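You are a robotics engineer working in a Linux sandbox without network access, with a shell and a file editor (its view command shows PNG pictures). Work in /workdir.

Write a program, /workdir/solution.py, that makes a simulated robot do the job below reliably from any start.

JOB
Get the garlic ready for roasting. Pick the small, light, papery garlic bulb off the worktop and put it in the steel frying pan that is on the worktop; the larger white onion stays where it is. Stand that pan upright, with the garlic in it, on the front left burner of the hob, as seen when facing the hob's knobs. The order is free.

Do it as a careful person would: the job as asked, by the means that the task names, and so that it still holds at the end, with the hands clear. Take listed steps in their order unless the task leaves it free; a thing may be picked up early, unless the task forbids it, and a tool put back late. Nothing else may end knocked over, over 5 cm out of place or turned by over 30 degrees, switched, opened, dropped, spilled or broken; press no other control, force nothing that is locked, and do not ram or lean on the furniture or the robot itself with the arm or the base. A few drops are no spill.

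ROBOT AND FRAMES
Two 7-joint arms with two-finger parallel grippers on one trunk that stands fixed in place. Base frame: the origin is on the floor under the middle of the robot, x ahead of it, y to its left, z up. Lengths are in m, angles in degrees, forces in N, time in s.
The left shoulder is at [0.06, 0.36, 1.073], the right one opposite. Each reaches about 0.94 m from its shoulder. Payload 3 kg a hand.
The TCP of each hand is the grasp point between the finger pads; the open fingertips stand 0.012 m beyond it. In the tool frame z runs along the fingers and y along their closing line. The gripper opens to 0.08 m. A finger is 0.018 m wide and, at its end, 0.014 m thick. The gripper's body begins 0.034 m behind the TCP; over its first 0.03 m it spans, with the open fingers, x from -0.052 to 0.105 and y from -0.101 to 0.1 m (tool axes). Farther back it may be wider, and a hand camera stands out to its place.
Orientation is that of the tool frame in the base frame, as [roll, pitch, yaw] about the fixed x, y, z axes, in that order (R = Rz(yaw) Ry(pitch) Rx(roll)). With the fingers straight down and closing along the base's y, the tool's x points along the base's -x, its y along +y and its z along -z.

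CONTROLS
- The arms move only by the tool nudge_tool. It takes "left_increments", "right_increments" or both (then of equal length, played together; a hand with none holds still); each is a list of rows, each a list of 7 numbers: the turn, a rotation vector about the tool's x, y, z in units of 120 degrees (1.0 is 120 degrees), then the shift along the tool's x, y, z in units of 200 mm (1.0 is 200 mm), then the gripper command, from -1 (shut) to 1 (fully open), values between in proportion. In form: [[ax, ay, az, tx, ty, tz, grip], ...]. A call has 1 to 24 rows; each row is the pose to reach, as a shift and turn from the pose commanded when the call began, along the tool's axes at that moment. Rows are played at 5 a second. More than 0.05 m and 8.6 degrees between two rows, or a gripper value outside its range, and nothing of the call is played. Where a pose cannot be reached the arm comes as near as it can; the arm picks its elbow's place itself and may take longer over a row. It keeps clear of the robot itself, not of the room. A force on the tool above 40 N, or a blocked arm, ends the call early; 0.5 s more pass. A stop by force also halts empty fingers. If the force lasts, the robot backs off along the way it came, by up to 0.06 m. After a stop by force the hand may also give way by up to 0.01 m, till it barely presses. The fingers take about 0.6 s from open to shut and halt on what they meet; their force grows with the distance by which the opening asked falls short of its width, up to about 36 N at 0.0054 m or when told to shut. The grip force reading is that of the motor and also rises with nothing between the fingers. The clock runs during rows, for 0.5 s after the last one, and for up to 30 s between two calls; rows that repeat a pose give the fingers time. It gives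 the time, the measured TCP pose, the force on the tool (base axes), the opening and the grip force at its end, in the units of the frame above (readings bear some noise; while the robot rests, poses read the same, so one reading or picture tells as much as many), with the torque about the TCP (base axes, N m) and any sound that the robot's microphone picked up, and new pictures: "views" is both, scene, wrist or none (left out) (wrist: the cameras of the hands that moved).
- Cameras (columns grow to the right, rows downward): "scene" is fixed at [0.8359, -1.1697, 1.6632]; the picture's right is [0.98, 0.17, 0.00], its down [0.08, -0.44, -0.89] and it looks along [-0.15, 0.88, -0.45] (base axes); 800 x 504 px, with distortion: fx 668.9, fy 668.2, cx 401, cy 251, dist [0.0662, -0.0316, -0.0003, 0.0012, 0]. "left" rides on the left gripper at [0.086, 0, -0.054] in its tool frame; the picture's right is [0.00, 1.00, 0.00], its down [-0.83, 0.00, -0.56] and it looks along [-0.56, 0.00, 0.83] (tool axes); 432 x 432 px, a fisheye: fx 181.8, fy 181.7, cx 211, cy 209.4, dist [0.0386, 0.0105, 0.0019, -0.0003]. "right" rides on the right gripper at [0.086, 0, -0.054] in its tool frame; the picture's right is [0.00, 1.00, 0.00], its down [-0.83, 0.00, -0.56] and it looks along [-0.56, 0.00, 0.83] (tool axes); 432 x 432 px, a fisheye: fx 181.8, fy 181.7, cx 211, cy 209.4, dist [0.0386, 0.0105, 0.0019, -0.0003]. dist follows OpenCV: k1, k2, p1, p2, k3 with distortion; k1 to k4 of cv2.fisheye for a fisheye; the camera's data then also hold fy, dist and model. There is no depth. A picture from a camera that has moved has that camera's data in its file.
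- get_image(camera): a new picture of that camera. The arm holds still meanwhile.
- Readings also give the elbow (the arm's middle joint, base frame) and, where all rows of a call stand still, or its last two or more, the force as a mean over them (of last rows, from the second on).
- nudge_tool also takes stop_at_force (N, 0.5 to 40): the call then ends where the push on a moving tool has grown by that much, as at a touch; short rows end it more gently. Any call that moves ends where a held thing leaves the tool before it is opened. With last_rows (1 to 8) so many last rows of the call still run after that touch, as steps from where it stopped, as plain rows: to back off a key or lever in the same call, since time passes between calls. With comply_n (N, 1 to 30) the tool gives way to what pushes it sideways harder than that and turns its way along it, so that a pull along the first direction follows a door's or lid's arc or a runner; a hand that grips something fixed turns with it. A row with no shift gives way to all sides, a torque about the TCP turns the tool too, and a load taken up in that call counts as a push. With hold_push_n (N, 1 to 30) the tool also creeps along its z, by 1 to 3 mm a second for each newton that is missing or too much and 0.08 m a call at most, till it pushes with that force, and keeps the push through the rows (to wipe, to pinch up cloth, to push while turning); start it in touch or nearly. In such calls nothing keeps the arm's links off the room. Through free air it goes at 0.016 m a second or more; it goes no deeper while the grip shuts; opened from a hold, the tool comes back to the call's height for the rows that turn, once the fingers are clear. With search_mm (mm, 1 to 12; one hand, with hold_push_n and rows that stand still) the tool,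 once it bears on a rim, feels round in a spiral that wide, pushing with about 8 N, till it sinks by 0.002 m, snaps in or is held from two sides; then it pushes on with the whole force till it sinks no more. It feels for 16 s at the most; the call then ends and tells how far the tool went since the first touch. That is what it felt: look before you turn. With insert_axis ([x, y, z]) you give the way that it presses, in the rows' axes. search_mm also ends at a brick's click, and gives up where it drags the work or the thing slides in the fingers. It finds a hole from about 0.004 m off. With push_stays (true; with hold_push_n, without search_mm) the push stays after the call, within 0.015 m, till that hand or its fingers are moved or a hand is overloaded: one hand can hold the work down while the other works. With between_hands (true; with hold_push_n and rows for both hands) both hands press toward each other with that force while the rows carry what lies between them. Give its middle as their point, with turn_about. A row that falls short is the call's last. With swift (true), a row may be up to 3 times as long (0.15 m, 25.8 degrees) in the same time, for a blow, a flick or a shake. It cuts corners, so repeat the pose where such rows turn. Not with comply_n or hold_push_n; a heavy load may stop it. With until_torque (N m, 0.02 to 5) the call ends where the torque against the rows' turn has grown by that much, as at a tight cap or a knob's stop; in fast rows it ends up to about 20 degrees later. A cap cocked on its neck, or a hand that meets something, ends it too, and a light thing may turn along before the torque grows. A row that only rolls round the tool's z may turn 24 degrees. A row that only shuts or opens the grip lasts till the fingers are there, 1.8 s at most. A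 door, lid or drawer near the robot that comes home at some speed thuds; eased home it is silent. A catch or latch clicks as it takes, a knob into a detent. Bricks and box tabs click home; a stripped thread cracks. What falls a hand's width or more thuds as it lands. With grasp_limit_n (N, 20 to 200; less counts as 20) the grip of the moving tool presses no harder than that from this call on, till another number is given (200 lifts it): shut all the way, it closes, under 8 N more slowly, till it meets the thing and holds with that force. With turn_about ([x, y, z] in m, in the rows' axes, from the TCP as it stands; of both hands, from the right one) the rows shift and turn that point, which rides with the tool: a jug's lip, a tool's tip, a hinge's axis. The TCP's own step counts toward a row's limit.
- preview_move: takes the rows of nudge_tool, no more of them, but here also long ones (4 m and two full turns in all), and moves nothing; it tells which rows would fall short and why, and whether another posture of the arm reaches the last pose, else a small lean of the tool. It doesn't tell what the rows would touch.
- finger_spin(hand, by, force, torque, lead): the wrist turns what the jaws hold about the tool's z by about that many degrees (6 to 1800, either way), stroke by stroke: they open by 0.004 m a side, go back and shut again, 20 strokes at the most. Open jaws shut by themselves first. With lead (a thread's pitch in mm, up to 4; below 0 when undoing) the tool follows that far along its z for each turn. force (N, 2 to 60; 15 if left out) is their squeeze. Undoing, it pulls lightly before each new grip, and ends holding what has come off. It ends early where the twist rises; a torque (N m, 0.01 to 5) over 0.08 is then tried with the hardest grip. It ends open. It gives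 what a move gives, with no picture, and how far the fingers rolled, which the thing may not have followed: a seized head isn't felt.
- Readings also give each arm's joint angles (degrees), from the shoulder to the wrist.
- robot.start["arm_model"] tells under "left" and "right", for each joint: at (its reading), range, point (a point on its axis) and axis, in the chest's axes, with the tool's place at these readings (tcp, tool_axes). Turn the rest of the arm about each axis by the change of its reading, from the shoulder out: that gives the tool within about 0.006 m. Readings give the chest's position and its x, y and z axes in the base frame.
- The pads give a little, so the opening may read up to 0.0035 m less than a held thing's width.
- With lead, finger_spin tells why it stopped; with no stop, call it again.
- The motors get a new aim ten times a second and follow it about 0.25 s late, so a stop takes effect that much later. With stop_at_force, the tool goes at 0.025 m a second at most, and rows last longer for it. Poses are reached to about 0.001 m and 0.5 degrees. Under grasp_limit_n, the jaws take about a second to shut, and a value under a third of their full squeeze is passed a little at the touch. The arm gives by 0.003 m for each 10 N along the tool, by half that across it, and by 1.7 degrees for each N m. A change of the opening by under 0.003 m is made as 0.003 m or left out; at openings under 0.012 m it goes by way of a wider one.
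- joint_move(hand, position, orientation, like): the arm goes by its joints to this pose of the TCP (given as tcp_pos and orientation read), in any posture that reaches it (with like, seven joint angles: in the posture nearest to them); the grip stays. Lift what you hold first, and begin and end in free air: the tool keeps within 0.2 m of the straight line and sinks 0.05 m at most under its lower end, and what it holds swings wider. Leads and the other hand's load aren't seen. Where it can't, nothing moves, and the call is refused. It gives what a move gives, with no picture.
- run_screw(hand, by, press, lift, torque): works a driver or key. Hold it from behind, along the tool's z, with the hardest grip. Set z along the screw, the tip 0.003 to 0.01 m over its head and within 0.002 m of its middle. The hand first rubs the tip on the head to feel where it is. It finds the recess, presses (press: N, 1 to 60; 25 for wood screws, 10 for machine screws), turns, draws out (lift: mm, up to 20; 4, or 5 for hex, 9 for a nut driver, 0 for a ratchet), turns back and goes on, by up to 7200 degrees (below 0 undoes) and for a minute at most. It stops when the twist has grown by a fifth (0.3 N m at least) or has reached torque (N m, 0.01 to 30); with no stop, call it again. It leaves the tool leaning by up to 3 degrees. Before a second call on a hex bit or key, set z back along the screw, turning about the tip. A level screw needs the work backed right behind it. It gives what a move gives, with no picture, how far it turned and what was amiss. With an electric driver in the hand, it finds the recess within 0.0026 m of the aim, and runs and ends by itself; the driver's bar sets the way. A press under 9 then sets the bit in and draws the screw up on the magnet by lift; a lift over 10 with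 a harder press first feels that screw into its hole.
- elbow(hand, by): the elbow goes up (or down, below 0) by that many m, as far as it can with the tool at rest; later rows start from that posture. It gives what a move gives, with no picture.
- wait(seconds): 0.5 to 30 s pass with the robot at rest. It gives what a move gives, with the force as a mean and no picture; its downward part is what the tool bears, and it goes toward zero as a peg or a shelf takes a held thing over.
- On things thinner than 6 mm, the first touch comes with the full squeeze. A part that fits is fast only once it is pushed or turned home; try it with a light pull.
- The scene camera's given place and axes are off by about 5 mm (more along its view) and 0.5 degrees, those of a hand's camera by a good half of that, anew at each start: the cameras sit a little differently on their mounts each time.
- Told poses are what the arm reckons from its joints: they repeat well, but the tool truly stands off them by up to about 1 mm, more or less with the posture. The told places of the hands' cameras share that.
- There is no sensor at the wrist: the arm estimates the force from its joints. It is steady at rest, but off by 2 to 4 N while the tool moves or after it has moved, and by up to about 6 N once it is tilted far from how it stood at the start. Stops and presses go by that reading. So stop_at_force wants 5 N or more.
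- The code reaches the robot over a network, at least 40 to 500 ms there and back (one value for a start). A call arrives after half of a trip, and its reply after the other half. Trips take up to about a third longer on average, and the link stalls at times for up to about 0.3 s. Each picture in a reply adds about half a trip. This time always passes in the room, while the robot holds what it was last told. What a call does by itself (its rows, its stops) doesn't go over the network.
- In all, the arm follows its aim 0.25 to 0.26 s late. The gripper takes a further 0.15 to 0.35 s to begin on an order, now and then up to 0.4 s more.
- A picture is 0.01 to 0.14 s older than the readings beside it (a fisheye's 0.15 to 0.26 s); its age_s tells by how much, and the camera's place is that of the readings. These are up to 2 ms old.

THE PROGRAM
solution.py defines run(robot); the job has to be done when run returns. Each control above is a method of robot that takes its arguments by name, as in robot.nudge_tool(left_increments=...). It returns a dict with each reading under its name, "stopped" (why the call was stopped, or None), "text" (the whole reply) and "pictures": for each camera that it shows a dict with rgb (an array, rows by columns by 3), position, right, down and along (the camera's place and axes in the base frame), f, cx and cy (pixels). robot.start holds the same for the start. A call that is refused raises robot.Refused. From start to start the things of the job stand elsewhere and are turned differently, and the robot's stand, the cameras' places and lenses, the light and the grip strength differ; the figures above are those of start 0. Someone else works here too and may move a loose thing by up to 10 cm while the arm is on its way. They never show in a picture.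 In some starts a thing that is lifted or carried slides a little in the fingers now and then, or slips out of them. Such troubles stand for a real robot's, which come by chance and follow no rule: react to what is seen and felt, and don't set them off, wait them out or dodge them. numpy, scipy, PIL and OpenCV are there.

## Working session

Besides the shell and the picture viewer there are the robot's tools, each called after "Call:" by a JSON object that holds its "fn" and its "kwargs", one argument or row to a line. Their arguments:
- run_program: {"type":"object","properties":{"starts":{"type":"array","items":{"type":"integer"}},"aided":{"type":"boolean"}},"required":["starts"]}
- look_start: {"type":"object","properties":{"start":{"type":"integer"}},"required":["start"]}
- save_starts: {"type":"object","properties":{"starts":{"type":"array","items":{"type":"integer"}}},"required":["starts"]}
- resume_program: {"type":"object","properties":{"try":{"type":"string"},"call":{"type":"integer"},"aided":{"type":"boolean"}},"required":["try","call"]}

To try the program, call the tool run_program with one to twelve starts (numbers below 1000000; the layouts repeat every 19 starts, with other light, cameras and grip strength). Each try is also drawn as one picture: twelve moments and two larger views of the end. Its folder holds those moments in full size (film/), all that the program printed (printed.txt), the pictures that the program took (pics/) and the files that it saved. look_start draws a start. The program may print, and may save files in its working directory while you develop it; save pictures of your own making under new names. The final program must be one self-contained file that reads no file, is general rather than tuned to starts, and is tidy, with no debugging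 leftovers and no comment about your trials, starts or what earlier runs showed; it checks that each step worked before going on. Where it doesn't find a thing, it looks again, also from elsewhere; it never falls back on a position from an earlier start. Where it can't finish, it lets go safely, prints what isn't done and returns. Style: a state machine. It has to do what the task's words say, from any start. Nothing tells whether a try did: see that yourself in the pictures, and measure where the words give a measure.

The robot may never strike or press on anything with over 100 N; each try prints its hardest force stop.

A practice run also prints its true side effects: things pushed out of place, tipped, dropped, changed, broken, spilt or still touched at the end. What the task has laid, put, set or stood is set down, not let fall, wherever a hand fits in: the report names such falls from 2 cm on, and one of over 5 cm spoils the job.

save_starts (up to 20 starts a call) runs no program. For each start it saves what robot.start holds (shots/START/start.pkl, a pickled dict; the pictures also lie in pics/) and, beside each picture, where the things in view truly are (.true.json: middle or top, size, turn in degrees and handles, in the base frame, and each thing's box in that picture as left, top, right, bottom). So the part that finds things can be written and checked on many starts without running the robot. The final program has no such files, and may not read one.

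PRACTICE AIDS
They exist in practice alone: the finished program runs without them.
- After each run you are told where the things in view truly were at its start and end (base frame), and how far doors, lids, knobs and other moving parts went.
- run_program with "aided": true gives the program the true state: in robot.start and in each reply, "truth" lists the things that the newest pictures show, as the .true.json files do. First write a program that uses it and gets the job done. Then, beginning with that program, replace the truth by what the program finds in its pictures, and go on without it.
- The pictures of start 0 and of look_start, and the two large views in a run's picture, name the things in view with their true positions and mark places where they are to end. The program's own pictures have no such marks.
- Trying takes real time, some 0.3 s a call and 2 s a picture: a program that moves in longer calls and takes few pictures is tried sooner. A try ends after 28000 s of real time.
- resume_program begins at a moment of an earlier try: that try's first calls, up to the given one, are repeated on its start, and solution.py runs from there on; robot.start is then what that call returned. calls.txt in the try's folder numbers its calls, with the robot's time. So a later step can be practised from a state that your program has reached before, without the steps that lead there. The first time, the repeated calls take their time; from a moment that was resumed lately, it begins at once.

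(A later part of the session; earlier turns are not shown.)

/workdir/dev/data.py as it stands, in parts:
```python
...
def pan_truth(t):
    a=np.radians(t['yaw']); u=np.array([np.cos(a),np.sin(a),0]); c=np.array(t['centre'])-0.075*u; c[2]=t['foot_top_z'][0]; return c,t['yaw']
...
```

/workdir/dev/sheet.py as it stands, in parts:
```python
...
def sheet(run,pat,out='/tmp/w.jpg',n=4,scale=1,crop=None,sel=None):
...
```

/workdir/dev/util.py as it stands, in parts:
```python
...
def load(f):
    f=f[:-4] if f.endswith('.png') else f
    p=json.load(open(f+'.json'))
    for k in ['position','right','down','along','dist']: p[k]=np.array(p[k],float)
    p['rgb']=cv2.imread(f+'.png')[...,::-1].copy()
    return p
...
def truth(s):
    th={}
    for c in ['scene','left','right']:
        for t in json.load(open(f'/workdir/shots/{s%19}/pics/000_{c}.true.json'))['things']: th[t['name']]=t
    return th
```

```bash
cd /workdir/dev; ls; cat p1_head.py
```

```text
data.py
exp1.py
exp2.py
exp3.py
exp4.py
exp5.py
lib0.py
p1_head.py
p2_view.py
p3_find.py
sheet.py
t_ball.py
t_vis.py
util.py
"""Put the garlic in the frying pan and stand the pan on the front left burner.

A state machine (class Job) looks with the wrist cameras, picks the next step from what it
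sees, does that step and looks again. Lengths are in m and angles in degrees. Poses are 4 x 4
matrices in the base frame.

The pan is too heavy for the finger pads to keep it level by friction. It is therefore taken
by the root of its handle, with the camera over the bowl and the gripper's body just above the
handle, so that the handle braces itself against the body when the pan is lifted.
"""
from dataclasses import dataclass
from enum import Enum, auto

import cv2
import numpy as np
from scipy import ndimage
from scipy.optimize import least_squares
from scipy.spatial.transform import Rotation

# The kitchen: heights above the floor.
WORKTOP = 0.94
HOB_PLATE = WORKTOP + 0.01
KNOB_TOP = WORKTOP + 0.035
GRATE_TOP = WORKTOP + 0.05
SEARCH_AREA = (0.45, 1.20, -0.85, 0.80)  # x from, x to, y from, y to

# The hob. Its frame lies under the front left burner; x points to the back, y to the left.
KNOB_PITCH, KNOB_RADIUS = 0.085, 0.021
KNOBS = np.array([[-0.145, -0.05 - KNOB_PITCH * i, 0] for i in range(5)])
BURNER_RADIUS = 0.053
PLATE_OUTLINE = (-0.19, 0.31, -0.56, 0.115)
GRATE_OUTLINE = (-0.105, 0.29, -0.55, 0.11)

# The pan. Its frame lies in the middle of its underside; x points to the handle, z up.
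RIM_RADIUS, RIM_HEIGHT = 0.099, 0.042
BASE_RADIUS, FLOOR_HEIGHT = 0.062, 0.007
HANDLE_LINE = np.array([[0.095, 0.037], [0.12, 0.053], [0.14, 0.067], [0.16, 0.079],
                        [0.18, 0.090], [0.20, 0.097], [0.22, 0.101], [0.25, 0.104]])
HANDLE_RADIUS = 0.0075

# The vegetables: radius, and height of the middle above what they lie on.
GARLIC_RADIUS, GARLIC_MIDDLE = 0.0225, 0.019
ONION_RADIUS, ONION_MIDDLE = 0.034, 0.030

X, Y, Z = np.eye(3)


# ---------------------------------------------------------------------------- geometry

def unit(v):
    return v / np.linalg.norm(v, axis=-1, keepdims=True)


def heading(degrees):
    """Level unit vectors at these angles from the x axis."""
    a = np.radians(degrees)
    return np.stack([np.cos(a), np.sin(a), np.zeros_like(a)], -1)


def bearing(v):
    return np.degrees(np.arctan2(v[..., 1], v[..., 0]))


def wrap(degrees):
    return (degrees + 180) % 360 - 180


def turn(axis, degrees):
    return Rotation.from_rotvec(np.multiply.outer(degrees, axis), degrees=True).as_matrix()


def pose(position=(0, 0, 0), rotation=np.eye(3)):
    position = np.asarray(position, float)
    out = np.zeros(np.broadcast_shapes(position.shape[:-1], rotation.shape[:-2]) + (4, 4))
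    out[..., :3, :3], out[..., :3, 3], out[..., 3, 3] = rotation, position, 1
    return out


def origin(frame):
    return frame[..., :3, 3]


def axis_of(frame, index):
    return frame[..., :3, index]


def transform(frame, points):
    """Points (n x 3) given in one frame or a stack of frames, in the base frame."""
    return points @ np.swapaxes(frame[..., :3, :3], -1, -2) + frame[..., None, :3, 3]


def shifted(frame, by):
    return pose(origin(frame) + by, frame[..., :3, :3])


def tilt_of(frame):
    return np.degrees(np.arccos(np.clip(frame[..., 2, 2], -1, 1)))


def level_distance(a, b):
    return np.linalg.norm((np.asarray(a) - b)[..., :2], axis=-1)


def plane_grid(area, step, height):
    x, y = np.meshgrid(np.arange(area[0], area[1], step), np.arange(area[2], area[3], step),
                       indexing="ij")
    return np.stack([x, y, np.full_like(x, height)], -1)


def ring(radius, height, count):
    return radius * heading(np.arange(count) * 360 / count) + height * Z


def handle_points(radii):
    """The handle's middle line in the pan's frame, at these distances from the pan's axis."""
    radii = np.asarray(radii, float)
    return np.stack([radii, 0 * radii, np.interp(radii, *HANDLE_LINE.T)], -1)


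def within(frame, outline, points):
    """Which points lie over a rectangle that is given in a level frame."""
    local = (points - origin(frame)) @ frame[:3, :3]
    return ((local[..., 0] > outline[0]) & (local[..., 0] < outline[1])
            & (local[..., 1] > outline[2]) & (local[..., 1] < outline[3]))
```

```bash
cd /workdir/dev; cat p2_view.py p3_find.py
```

```text
# ------------------------------------------------------------------------------ vision

class View:
    """A fisheye picture from a hand. What the gripper hides, or the lens misses, is NaN."""

    def __init__(self, picture, tool, opening):
        self.eye = np.asarray(picture["position"], float)
        self.axes = np.array([picture["right"], picture["down"], picture["along"]], float)
        self.focal = np.array([picture["f"], picture.get("fy", picture["f"])], float)
        self.centre = np.array([picture["cx"], picture["cy"]], float)
        self.dist = np.asarray(picture["dist"], float)

        rgb = cv2.GaussianBlur(np.asarray(picture["rgb"], np.float32), (0, 0), 0.8)
        lit, body, fingers = self._masks(rgb, tool, opening)
        white = np.median(rgb[lit & body], axis=0)  # the gripper's body is white
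        red, green, blue = np.moveaxis(np.log(rgb / white + 0.03), -1, 0)
        hidden = np.where(lit & ~body & ~fingers, 0, np.nan).astype(np.float32)
        self.light = (red + green + blue) / 3 + hidden
        self.yellow = (red + green) / 2 - blue + hidden
        self.pink = (red + blue) / 2 - green + hidden
        # The pan is a warmer grey than the worktop, but far less coloured than floor or wood.
        self.brown = np.clip(self.yellow - 4 * np.maximum(abs(self.pink + 0.03) - 0.09, 0), 0, 0.25)
        self.steel = self.brown + 0.2 * np.minimum(self.light, -0.6)

    def _masks(self, rgb, tool, opening):
        rows, columns = np.indices(rgb.shape[:2])
        pixels = np.stack([columns, rows], -1)
        lens = ndimage.binary_fill_holes(rgb.max(axis=2) > 12)
        reach = np.percentile(np.linalg.norm(pixels[lens] - self.centre, axis=1), 99)
        lit = np.linalg.norm(pixels - self.centre, axis=2) < reach - 6
        rays = self.rays(pixels) @ tool[:3, :3]
        body = rays[..., 2] < -0.31 * rays[..., 0]
        fingers = np.zeros(rgb.shape[:2], np.uint8)
        for side in (-1, 1):
            for sections in (((0.013, 0.0, 0.016), (-0.008, 0.0, 0.018)),
                             ((-0.008, 0.0, 0.018), (-0.038, 0.004, 0.03))):
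                corners = np.array([[x, side * (opening / 2 + y), z] for z, *ys in sections
                                    for y in ys for x in (-0.011, 0.011)])
                outline = cv2.convexHull(self.project(transform(tool, corners)).astype(np.int32))
                cv2.fillConvexPoly(fingers, outline, 1)
        return lit, body, cv2.dilate(fingers, np.ones((11, 11))) > 0

    def _distort(self, angle):
        return angle * (1 + angle ** 2 * np.polyval(self.dist[::-1], angle ** 2))

    def project(self, points):
        local = (points - self.eye) @ self.axes.T
        off = np.linalg.norm(local[..., :2], axis=-1, keepdims=True) + 1e-9
        radius = self._distort(np.minimum(np.arctan2(off, local[..., 2:]), 1.6))
        return local[..., :2] / off * radius * self.focal + self.centre

    def rays(self, pixels):
        flat = (pixels - self.centre) / self.focal
        radius = np.linalg.norm(flat, axis=-1, keepdims=True) + 1e-9
        angles = np.linspace(0, 1.6, 400)
        angle = np.interp(radius, self._distort(angles), angles)
        return np.concatenate([flat / radius * np.sin(angle), np.cos(angle)], -1) @ self.axes

    def sample(self, layer, points):
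        pixels = self.project(points)
        return ndimage.map_coordinates(layer, [pixels[..., 1], pixels[..., 0]], order=1,
                                       cval=np.nan)


def seen_mean(values, axis=0):
    """Mean of the values that were seen; 0 where none was."""
    return np.nansum(values, axis) / np.maximum(np.isfinite(values).sum(axis), 1)


def circle_votes(top, step, inner, outer, full):
    """For each cell of a top view: how much of a circle round it falls off outward (-1 to 1)."""
    pad = int(outer / step) + 2
    padded = np.pad(top, pad, constant_values=np.nan)

    def moved(offset):
        i, j = pad + np.round(offset[:2] / step).astype(int)
        return padded[i:i + top.shape[0], j:j + top.shape[1]]

    spokes = ring(1, 0, 32)
    return sum(np.nan_to_num(np.clip((moved(inner * s) - moved(outer * s)) / full, -1, 1))
               for s in spokes) / len(spokes)


def peaks(score, spacing, least, most):
    """Indices of the highest local maxima."""
    found = np.argwhere((score >= least) & (score == ndimage.maximum_filter(score, spacing)))
    return [tuple(i) for i in found[np.argsort(-score[tuple(found.T)])[:most]]]


def outward_edges(view, layer, points, outward, window, least_fall):
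    """Rays to where a layer falls most steeply near each point, and how many points were seen."""
    offsets = np.linspace(-window, window, 31)
    probes = points[:, None] + offsets[:, None] * outward[:, None]
    values = view.sample(layer, probes)
    seen = np.isfinite(values).all(axis=1)
    values, probes = values[seen], probes[seen]
    fall = ndimage.gaussian_filter1d(-values, 1.0, axis=1, order=1, mode="nearest")
    best = np.argmax(fall * (1 - 0.4 * (offsets / window) ** 2), axis=1)
    rows = np.arange(len(best))
    drop = values[rows, np.maximum(best - 7, 0)] - values[rows, np.minimum(best + 7, 30)]
    return unit(probes[rows, best] - view.eye)[drop > least_fall], int(seen.sum())


def find_hob(views):
    """The hob's frame, from its row of knobs and the ring of the front left burner."""
    step = 0.004
    grid = plane_grid(SEARCH_AREA, step, HOB_PLATE + 0.008)
    knobs = np.max([circle_votes(v.sample(v.light, grid), step, KNOB_RADIUS - 0.009,
                                 KNOB_RADIUS + 0.009, 0.4) for v in views], axis=0)
    knobs = ndimage.gaussian_filter(knobs, 1)
    beyond_the_row = KNOBS[[0, -1]] + KNOB_PITCH * np.array([Y, -Y])

    def row_score(yaw):
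        def at(places):
            return [ndimage.shift(knobs, -p[:2] / step, order=1) for p in places @ turn(Z, yaw).T]
        return np.mean(at(KNOBS), axis=0) - 0.5 * np.maximum(np.max(at(beyond_the_row), axis=0), 0)

    yaws = np.arange(-12, 12.1, 1.5)
    scores = np.array([row_score(yaw) for yaw in yaws])
    for k, i, j in peaks(scores, (99, 9, 9), 0.35, 3):
        burner = find_burner(views, grid[i, j])
        if burner is not None:
            return pose([*burner[:2], 0], turn(Z, yaws[k]))
    return None


def find_burner(views, guess):
    """The middle of the burner near a guess. Its cap hides the far half of its bright ring."""
    view = min(views, key=lambda v: np.linalg.norm(v.eye - guess))
    spokes = heading(bearing(view.eye - guess) + np.linspace(-95, 95, 40))
    middles = plane_grid((-0.02, 0.0201) * 2, 0.002, HOB_PLATE + 0.002).reshape(-1, 3)
    middles[:, :2] += guess[:2]
    inner, outer = (view.sample(view.light, middles[:, None] + (BURNER_RADIUS + d) * spokes)
                    for d in (-0.004, 0.004))
    score = np.nan_to_num(np.clip((inner - outer) / 0.3, -1, 1)).mean(axis=1)
    return middles[score.argmax()] if score.max() > 0.35 else None


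def fit_rim(views, place, priors, windows):
    """Fit the rim to its edges. place(values) gives the pan's pose; the values start at 0 and
    are expected within their priors. Returns the pose and the share of the rim that fits."""
    spokes = ring(1, 0, 90)
    values, priors = np.zeros(len(priors)), np.asarray(priors, float)

    def misfit(trial):
        pan = place(trial * priors)
        up, middle = axis_of(pan, 2), origin(pan) + RIM_HEIGHT * axis_of(pan, 2)
        hits = eyes + rays * (((middle - eyes) @ up) / (rays @ up))[:, None]
        return np.linalg.norm(hits - middle, axis=1) - RIM_RADIUS

    def residuals(trial):
        off = misfit(trial) / tolerance
        return np.concatenate([0.4 * off / (1 + off ** 2) ** 0.375, trial])

    for window in windows:
        pan, tolerance = place(values * priors), window / 4
        rim = transform(pan, RIM_RADIUS * spokes + RIM_HEIGHT * Z)
        edges = [outward_edges(v, v.steel, rim, spokes @ pan[:3, :3].T, window, 0.05)
                 for v in views]
        rays = np.concatenate([found for found, _ in edges])
        eyes = np.concatenate([np.tile(v.eye, (len(e[0]), 1)) for v, e in zip(views, edges)])
        if len(rays) < 15:
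            return pan, 0.0
        values = least_squares(residuals, values).x
    seen = max(sum(count for _, count in edges), 25)
    return place(values * priors), np.sum(abs(misfit(values)) < 0.6 * windows[-1]) / seen


def slide_rim(views, pan, windows):
    """Fit the rim by moving the pan on the level only."""
    return fit_rim(views, lambda v: shifted(pan, [*v, 0]), [0.05, 0.05], windows)


def free_rim(views, pan, windows):
    """Fit the rim by moving and tilting the pan."""
    def place(v):
        return pose(origin(pan) + v[:3], turn(X, v[3]) @ turn(Y, v[4]) @ pan[:3, :3])
    return fit_rim(views, place, [0.05, 0.05, 0.03, 15, 15], windows)


def aim_handle(views, pan, span):
    """Turn the pan about its axis, by up to span, so that its handle lies on the bright streak
    that is seen. Returns the pose and how clear the streak is (0 to 1)."""
    angles = np.arange(-span, span + 0.1, 0.5)
    trials = pan @ pose(rotation=turn(Z, angles))
    line = transform(trials, handle_points(np.linspace(0.108, 0.24, 23)))
    along = unit(np.gradient(line, axis=1))
    scores = []
    for view in views:
        across = unit(np.cross(along, line - view.eye))
        layer = view.light - 0.4 * np.maximum(view.yellow - 0.3, 0)
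        left, *middle, right = (view.sample(layer, line + d * across)
                                for d in (-0.011, -0.0035, 0, 0.0035, 0.011))
        streak = np.clip((np.mean(middle, axis=0) - np.maximum(left, right)) / 0.5, -0.2, 1)
        scores.append(np.nansum(streak, axis=1) / np.maximum(np.isfinite(streak).sum(axis=1), 10))
    score = ndimage.gaussian_filter1d(np.mean(scores, axis=0), 2, mode="nearest")
    return trials[score.argmax()], score.max()


def find_pan(views):
    """The pan's pose: level on the worktop or the grate, or tilted if it lies on something."""
    step, fits = 0.004, []
    for height in (WORKTOP, (WORKTOP + GRATE_TOP) / 2, GRATE_TOP):
        grid = plane_grid(SEARCH_AREA, step, height + RIM_HEIGHT)
        votes = np.mean([circle_votes(v.sample(v.brown, grid), step, RIM_RADIUS - 0.014,
                                      RIM_RADIUS + 0.014, 0.1) for v in views], axis=0)
        for index in peaks(ndimage.gaussian_filter(votes, 1.5), 25, 0.2, 2):
            fits.append(free_rim(views, pose(grid[index] - RIM_HEIGHT * Z),
                                 (0.03, 0.02, 0.012, 0.008)))
    pan, share = max(fits, key=lambda fit: fit[1], default=(None, 0))
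    if share < 0.55:
        return None
    for height in (WORKTOP, GRATE_TOP):
        if tilt_of(pan) < 5 and abs(pan[2, 3] - height) < 0.014:
            pan, _ = slide_rim(views, pose([*origin(pan)[:2], height]), (0.014, 0.01))
    pan, clearness = aim_handle(views, pan, 180)
    return pan if clearness > 0.15 else None


def refind_pan(view, pan):
    """The pan's pose from one close view; None unless it is about where it was thought to be."""
    pan, share = slide_rim([view], pan, (0.02, 0.01, 0.006))
    pan, clearness = aim_handle([view], pan, 10)
    return pan if share > 0.65 and clearness > 0.15 else None


@dataclass
class Ball:
    """A round, light thing in one view."""
    eye: np.ndarray
    ray: np.ndarray
    spread: float  # its radius for each m of distance
    pinkness: float
    quality: float

    def at_height(self, height):
        return self.eye + self.ray * (height - self.eye[2]) / self.ray[2]

    def radius_at(self, point):
        return self.spread * np.linalg.norm(point - self.eye)


def spokes_across(rays, count):
    """Unit vectors all round each ray."""
    first = unit(np.cross(rays, Y + 0.01 * X))
    second = np.cross(rays, first)
    circle = ring(1, 0, count)
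    return circle[:, :1] * first[..., None, :] + circle[:, 1:2] * second[..., None, :]


def fit_ball(view, middle, radius):
    """Fit a ball's outline near a guess; None if there is no light, even, round thing."""
    for window in (0.5 * radius, 0.3 * radius):
        distance = np.linalg.norm(middle - view.eye)
        spokes = spokes_across(unit(middle - view.eye), 40)
        edges, _ = outward_edges(view, view.light, middle + radius * spokes, spokes, window, 0.15)
        if len(edges) < 18:
            return None
        basis = spokes[[0, 10]]

        def misfit(v):
            ray = unit(middle + v[:2] @ basis - view.eye)
            return distance * np.linalg.norm(np.cross(edges, ray), axis=1) - v[2]

        fit = least_squares(misfit, [0, 0, radius], loss="cauchy", f_scale=0.06 * radius,
                            x_scale=0.01)
        middle, radius = middle + fit.x[:2] @ basis, fit.x[2]
    inside = middle + radius * np.concatenate([k * spokes for k in (0.2, 0.45, 0.7)])
    light = view.sample(view.light, inside)
    quality = np.sum(abs(fit.fun) < 0.13 * radius) / len(spokes)
    if quality < 0.45 or np.isfinite(light).mean() < 0.6:
        return None
    dim, usual, bright = np.nanpercentile(light, [10, 50, 90])
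    if usual < -0.9 or bright - dim > 0.45:
        return None
    pinkness = np.nanmedian(view.sample(view.pink - 0.3 * view.yellow, inside))
    return Ball(view.eye, unit(middle - view.eye), radius / distance, pinkness, quality)


def find_balls(view):
    """All round, light things of about the garlic's or the onion's size in a view."""
    balls = []
    for radius, height in ((GARLIC_RADIUS, WORKTOP + GARLIC_MIDDLE),
                           (GARLIC_RADIUS, GRATE_TOP + GARLIC_MIDDLE),
                           (ONION_RADIUS, WORKTOP + ONION_MIDDLE)):
        grid = plane_grid(SEARCH_AREA, 0.005, height)
        light = view.sample(view.light, grid) > -0.9
        middles = grid[light]
        spokes = radius * spokes_across(unit(middles - view.eye), 12)
        inner, outer = (view.sample(view.light, middles[:, None] + k * spokes) for k in (0.65, 1.3))
        score = np.zeros(light.shape)
        score[light] = np.nan_to_num(np.tanh((inner - outer) / 0.4)).mean(axis=1)
        for index in peaks(ndimage.gaussian_filter(score, 0.7), 7, 0.35, 14):
            balls.append(fit_ball(view, grid[index], radius))
    distinct = []
    for ball in sorted(filter(None, balls), key=lambda b: -b.quality):
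        if all(np.linalg.norm(ball.ray - other.ray) > other.spread for other in distinct):
            distinct.append(ball)
    return distinct
```

```bash
cd /workdir/dev; cat lib0.py data.py util.py sheet.py; cat t_ball.py; ls ../runs ../shots | head -60
```

```text
import numpy as np, cv2
from scipy.spatial.transform import Rotation as Rot

def unit(v):
    v=np.asarray(v,float); return v/np.linalg.norm(v)
def rz(a): return Rot.from_euler('z',a,degrees=True).as_matrix()
DOWN=np.array([[-1,0,0],[0,1,0],[0,0,-1.]])
def down(yaw=0,lean=0):
    """fingers down, camera on the -x side turned by yaw; lean>0 points the fingers away from the camera side"""
    return rz(yaw)@Rot.from_euler('y',-lean,degrees=True).as_matrix()@DOWN

def project(pic,P):
    P=np.asarray(P,float)-pic['position']
    x,y,z=P@pic['right'],P@pic['down'],P@pic['along']
    k=pic['dist']
    if pic['model']=='fisheye':
        r=np.hypot(x,y)+1e-12; t=np.arctan2(r,z); t2=t*t
        s=t*(1+t2*(k[0]+t2*(k[1]+t2*(k[2]+t2*k[3]))))/r
        a,b=x*s,y*s
    else:
        z=np.where(z>1e-3,z,np.nan)
        x,y=x/z,y/z; r2=x*x+y*y; s=1+r2*(k[0]+r2*(k[1]+r2*k[4]))
        a=x*s+2*k[2]*x*y+k[3]*(r2+2*x*x); b=y*s+k[2]*(r2+2*y*y)+2*k[3]*x*y
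    return np.stack([pic['f']*a+pic['cx'],pic['fy']*b+pic['cy']],-1)
def rays(pic,uv):
    uv=np.asarray(uv,float).reshape(-1,1,2)
    K=np.array([[pic['f'],0,pic['cx']],[0,pic['fy'],pic['cy']],[0,0,1]])
    if pic['model']=='fisheye':
        n=cv2.fisheye.undistortPoints(uv,K,np.asarray(pic['dist'],float))[:,0]
    else: n=cv2.undistortPoints(uv,K,np.asarray(pic['dist'],float))[:,0]
    d=n[:,:1]*pic['right']+n[:,1:]*pic['down']+pic['along']
    return d/np.linalg.norm(d,axis=1,keepdims=True)
def topview(pic,z,x0,x1,y0,y1,res):
    X,Y=np.meshgrid(np.arange(x0,x1,res),np.arange(y0,y1,res),indexing='ij')
    uv=project(pic,np.stack([X,Y,np.full_like(X,z)],-1)).astype(np.float32)
    return cv2.remap(pic['rgb'],uv[...,0],uv[...,1],cv2.INTER_CUBIC)

class Bot:
    def __init__(s,robot):
        s.r=robot; s.last=robot.start; s.grip={'left':1.,'right':1.}
    def pose(s,h):
        return np.array(s.last[h+'_tcp_pos']),Rot.from_euler('xyz',s.last[h+'_orientation'],degrees=True).as_matrix()
    def call(s,name,**k):
        o=getattr(s.r,name)(**k)
        if 'left_tcp_pos' in o: s.last=o
        return o
    def show(s,h,tag=''):
        o=s.last
        print(tag,'t',o['t'],h,o[h+'_tcp_pos'],o[h+'_orientation'],'F',o[h+'_contact_force'],'M',o[h+'_moment'],'w',o[h+'_width'],o[h+'_gripper_force'],'q',o[h+'_joint angles'],o['stopped'])
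    def move(s,h,p=None,R=None,grip=None,step=0.04,turn=8,hold=1,views=None,**k):
        p0,R0=s.pose(h)
        p=p0 if p is None else np.asarray(p,float); R=R0 if R is None else R
        if grip is not None: s.grip[h]=grip
        while True:
            p0,R0=s.pose(h)
            d=R0.T@(p-p0); w=Rot.from_matrix(R0.T@R).as_rotvec(degrees=True)
            n=int(max(1,np.ceil(np.linalg.norm(d)/step),np.ceil(np.linalg.norm(w)/turn)))
            fr=[(i+1)/n for i in range(n)]+[1]*hold
            fin=len(fr)<=24
            fr=fr[:24]
            rows=[[*(w*f/120),*(d*f/0.2),s.grip[h]] for f in fr]
            kk=dict(k)
            if fin and views: kk['views']=views
            o=s.call('nudge_tool',**{h+'_increments':[[float(x) for x in r] for r in rows]},**kk)
            if fin or o['stopped']: return o
import sys; sys.path.insert(0,'/workdir/dev')
from util import *
import os, re
from scipy.spatial.transform import Rotation
def P4(p,o):
    T=np.eye(4); T[:3,:3]=Rotation.from_euler('xyz',o,degrees=True).as_matrix(); T[:3,3]=p; return T
def pan_truth(t):
    a=np.radians(t['yaw']); u=np.array([np.cos(a),np.sin(a),0]); c=np.array(t['centre'])-0.075*u; c[2]=t['foot_top_z'][0]; return c,t['yaw']
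def gather():
    out=[]
    for d in sorted(glob.glob('/workdir/runs/006_start*')):
        s=int(d.split('start')[-1]); log=json.load(open(glob.glob(d+'/**/log.json',recursive=True)[0]))
        pics=[load(f) for f in sorted(glob.glob(d+'/pics/*.png')) if 'scene' not in f]
        for e in log:
            pic=min(pics,key=lambda p:np.linalg.norm(p['position']-e['position']))
            out.append(dict(start=s,tag=e['tag'],hand=e['hand'],pic=pic,tool=P4(e['tcp'],e['ori']),width=e['width'],truth=truth(s)))
    return out
def starts(rng=range(19)):
    out=[]
    for s in rng:
        d=pickle.load(open(f'/workdir/shots/{s}/start.pkl','rb'))
        for h in('left','right'):
            out.append(dict(start=s,tag='start',hand=h,pic=d['pictures'][h],tool=P4(d[h+'_tcp_pos'],d[h+'_orientation']),width=d[h+'_width'],truth=truth(s)))
    return out
def lib(*parts):
    import types
    m=types.ModuleType('sol'); sys.modules['sol']=m
    fs=[glob.glob(f'/workdir/dev/p{p}_*.py')[0] for p in parts] if parts else sorted(glob.glob('/workdir/dev/p[0-9]_*.py'))
    for f in fs: exec(compile(open(f).read(),f,'exec'),m.__dict__)
    return m
def norm(a,lo,hi): return np.nan_to_num(np.clip((a-lo)/(hi-lo),0,1)*255).astype(np.uint8)
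import json, cv2, numpy as np, glob, pickle
def load(f):
    f=f[:-4] if f.endswith('.png') else f
    p=json.load(open(f+'.json'))
    for k in ['position','right','down','along','dist']: p[k]=np.array(p[k],float)
    p['rgb']=cv2.imread(f+'.png')[...,::-1].copy()
    return p
def grid(ims,n,out,bgr=False):
    h=max(i.shape[0] for i in ims); w=max(i.shape[1] for i in ims)
    ims=[cv2.copyMakeBorder(i if i.ndim==3 else cv2.cvtColor(i,cv2.COLOR_GRAY2BGR),0,h-i.shape[0]+2,0,w-i.shape[1]+2,0) for i in ims]
    while len(ims)%n: ims.append(np.zeros_like(ims[0]))
    m=np.vstack([np.hstack(ims[i:i+n]) for i in range(0,len(ims),n)])
    cv2.imwrite(out,m if bgr else m[...,::-1])
def truth(s):
    th={}
    for c in ['scene','left','right']:
        for t in json.load(open(f'/workdir/shots/{s%19}/pics/000_{c}.true.json'))['things']: th[t['name']]=t
    return th
import sys; sys.path.insert(0,'/workdir/dev')
from util import *
import os
def sheet(run,pat,out='/tmp/w.jpg',n=4,scale=1,crop=None,sel=None):
    fs=sorted(glob.glob(f'/workdir/runs/{run}/pics/{pat}.png'))
    if sel is not None: fs=fs[sel]
    ims=[]
    for f in fs:
        im=cv2.imread(f)
        if crop: im=im[crop[1]:crop[3],crop[0]:crop[2]]
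        im=cv2.resize(im,None,fx=scale,fy=scale,interpolation=cv2.INTER_CUBIC if scale>1 else cv2.INTER_AREA)
        cv2.putText(im,os.path.basename(f)[:-4],(5,im.shape[0]-6),0,0.5,(0,0,255),1); ims.append(im)
    grid(ims,n,out,bgr=True); print(len(fs))
from data import *
import time
S=lib(1,2,3); D=gather()+starts()
G=[];O=[];F=[];miss=[];tt=[]
for e in D:
    v=S.View(e['pic'],e['tool'],e['width']); T=e['truth']; g=np.array(T['garlic']['centre']); bu=np.array(T['front left burner']['top'])
    t0=time.time(); bs=S.find_balls(v); tt.append(time.time()-t0); got=False
    for b in bs:
        p=b.at_height(0.959); r=b.radius_at(p); po=b.at_height(0.97)
        row=(e['start'],e['tag'],e['hand'],*np.round((p-bu)[:2],3),round(r,4),round(b.pinkness,3),round(b.quality,2))
        if np.linalg.norm(p-g)<0.025: G.append((r,b.pinkness,b.quality,np.linalg.norm(p-g))); got=True
        elif abs(po[0]-bu[0]+0.035)<0.02 and po[1]>g[1]+0.04 and r>0.025: O.append((b.radius_at(po),b.pinkness,b.quality))
        else: F.append(row)
    if not got and np.isfinite(v.sample(v.light,g[None]))[0]: miss.append((e['start'],e['tag'],e['hand'],round(np.linalg.norm(g-v.eye),2)))
np.set_printoptions(precision=4,suppress=True)
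print('garlic',len(G));print(np.percentile(G,[0,5,50,95,100],axis=0));print('onion',len(O));print(np.percentile(O,[0,5,50,95,100],axis=0))
print('miss',miss); print('time',max(tt))
kn=[f for f in F if abs(f[3]+0.135)<0.03 and f[4]<-0.02]; print('knobs',len(kn),'pink',np.percentile([f[6] for f in kn] or [0],[0,50,100]))
for f in F:
    if f not in kn: print(*f)
../runs:
002_start3
003_start3
004_start3
005_start3
006_start19
006_start20
006_start21
006_start23
006_start24
006_start25
006_start26
006_start28
006_start31
006_start32

../shots:
0
1
10
11
12
13
14
15
16
17
18
2
3
4
5
6
7
8
9
```

View /workdir/start0/pics/000_scene.png

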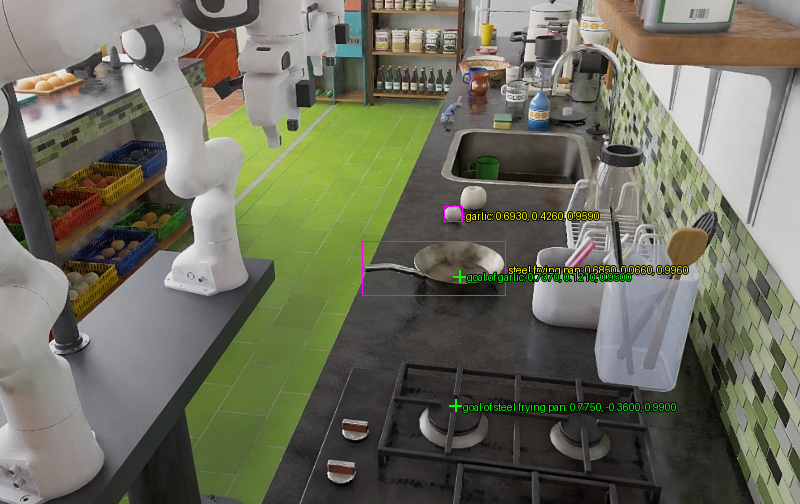

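```bash
cd /workdir/dev; python3 -c "
from sheet import *
sheet('006_start23','*t',n=3)
from data import *
for s in range(19):
    T=truth(s); c,y=pan_truth(T[[k for k in T if 'pan' in k][0]])
    print(s,'burner',np.round(T['front left burner']['top'][:2],3),'pan',np.round(c[:2],3),round(y),'garlic',np.round(T['garlic']['centre'][:2],3))
print(list(T)); 
d=pickle.load(open('/workdir/shots/0/start.pkl','rb')); print(d.keys()); print(d['arm_model']['right'])
"; cat exp5.py; nproc
```

```text
7
0 burner [ 0.775 -0.36 ] pan [0.737 0.12 ] -134 garlic [0.693 0.426]
1 burner [ 0.825 -0.31 ] pan [0.784 0.155] 175 garlic [0.772 0.377]
2 burner [ 0.825 -0.31 ] pan [ 0.763 -0.011] 129 garlic [0.757 0.297]
3 burner [ 0.775 -0.26 ] pan [ 0.729 -0.02 ] 180 garlic [0.717 0.313]
4 burner [ 0.875 -0.31 ] pan [ 0.83  -0.027] 119 garlic [0.82  0.282]
5 burner [ 0.825 -0.26 ] pan [0.786 0.106] 134 garlic [0.739 0.481]
6 burner [ 0.775 -0.31 ] pan [0.705 0.143] -94 garlic [0.713 0.3  ]
7 burner [ 0.775 -0.31 ] pan [0.651 0.063] -51 garlic [0.689 0.32 ]
8 burner [ 0.825 -0.31 ] pan [ 0.779 -0.065] 180 garlic [0.761 0.255]
9 burner [ 0.825 -0.36 ] pan [ 0.779 -0.108] 180 garlic [0.761 0.265]
10 burner [ 0.775 -0.26 ] pan [0.729 0.004] 180 garlic [0.69  0.197]
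11 burner [ 0.825 -0.26 ] pan [ 0.779 -0.003] 180 garlic [0.744 0.252]
12 burner [ 0.825 -0.36 ] pan [ 0.779 -0.133] 180 garlic [0.739 0.117]
13 burner [ 0.775 -0.36 ] pan [ 0.617 -0.067] -21 garlic [0.67  0.137]
14 burner [ 0.875 -0.31 ] pan [0.76  0.167] -107 garlic [0.781 0.448]
15 burner [ 0.825 -0.31 ] pan [ 0.779 -0.035] 180 garlic [0.753 0.113]
16 burner [ 0.825 -0.31 ] pan [0.779 0.102] 180 garlic [0.746 0.425]
17 burner [ 0.825 -0.31 ] pan [0.753 0.092] -113 garlic [0.734 0.318]
18 burner [ 0.825 -0.26 ] pan [0.779 0.012] 180 garlic [0.731 0.216]
['garlic', 'steel frying pan', 'front left burner', 'front left burner knob', 'back left burner knob', 'middle burner knob']
dict_keys(['stopped', 'text', 't', 'left_tcp_pos', 'left_orientation', 'left_contact_force', 'left_moment', 'left_width', 'left_gripper_force', 'left_joint angles', 'left_elbow', 'right_tcp_pos', 'right_orientation', 'right_contact_force', 'right_moment', 'right_width', 'right_gripper_force', 'right_joint angles', 'right_elbow', 'chest position', 'chest axes', 'pictures', 'arm_model'])
{'at': [16.59, -14.68, 8.75, 94.45, 2.22, 100.01, 25.57], 'range': [[-164.0, 164.0], [-99.0, 99.0], [-164.0, 164.0], [6.0, 174.0], [-164.0, 164.0], [-33.0, 179.0], [-209.0, 119.0]], 'point': [[0.06, -0.36, 0.0], [0.06, -0.36, 0.0], [-0.0167, -0.3829, 0.3057], [0.0553, -0.3483, 0.3263], [0.3823, -0.1891, 0.4746], [0.3823, -0.1891, 0.4746], [0.4619, -0.1513, 0.3677]], 'axis': [[0.0, 0.0, 1.0], [-0.2855, 0.9584, 0.0], [-0.2429, -0.0723, 0.9674], [-0.4232, 0.9052, -0.0385], [0.8891, 0.4231, 0.1746], [-0.4296, 0.903, -0.0004], [0.0009, 0.0, -1.0]], 'slides': [False, False, False, False, False, False, False], 'tcp': [0.462, -0.1513, 0.2677], 'tool_axes': [[-1.0, 0.0021, -0.0009], [0.0021, 1.0, 0.0], [0.0009, 0.0, -1.0]]}
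import json
def run(robot):
    b=Bot(robot); log=[]
    T={t['name']:t for t in robot.start['truth']}
    def shot(h,tag):
        o=robot.get_image(camera=h)
        p=o['pictures'][h]
        log.append(dict(tag=tag,hand=h,position=list(map(float,p['position'])),truth=o.get('truth'),keys=[k for k in o],tcp=b.last[h+'_tcp_pos'],ori=b.last[h+'_orientation'],width=b.last[h+'_width']))
        for t in o.get('truth') or []: T[t['name']]=t
    b.move('left',[0.62,0.22,1.22],down(0,12)); b.move('right',[0.62,-0.22,1.22],down(0,12))
    shot('left','survey'); shot('right','survey')
    bu=np.array(T['front left burner']['top'])
    b.move('right',bu+[-0.05,-0.02,0.15],down(0,8)); shot('right','hob')
    b.move('left',np.array(T['garlic']['centre'])+[0,0,0.10],down(0,5)); shot('left','garlic')
    pan=T['steel frying pan']; a=np.radians(pan['yaw']); u=np.array([np.cos(a),np.sin(a),0]); c=np.array(pan['centre'])-0.075*u; c[2]=0.94
    b.move('right',[0.55,-0.35,1.25],down())
    b.move('left',c+[-0.06,0.10,0.19],down(-35,10)); shot('left','pan')
    json.dump(log,open('log.json','w'))
2
```

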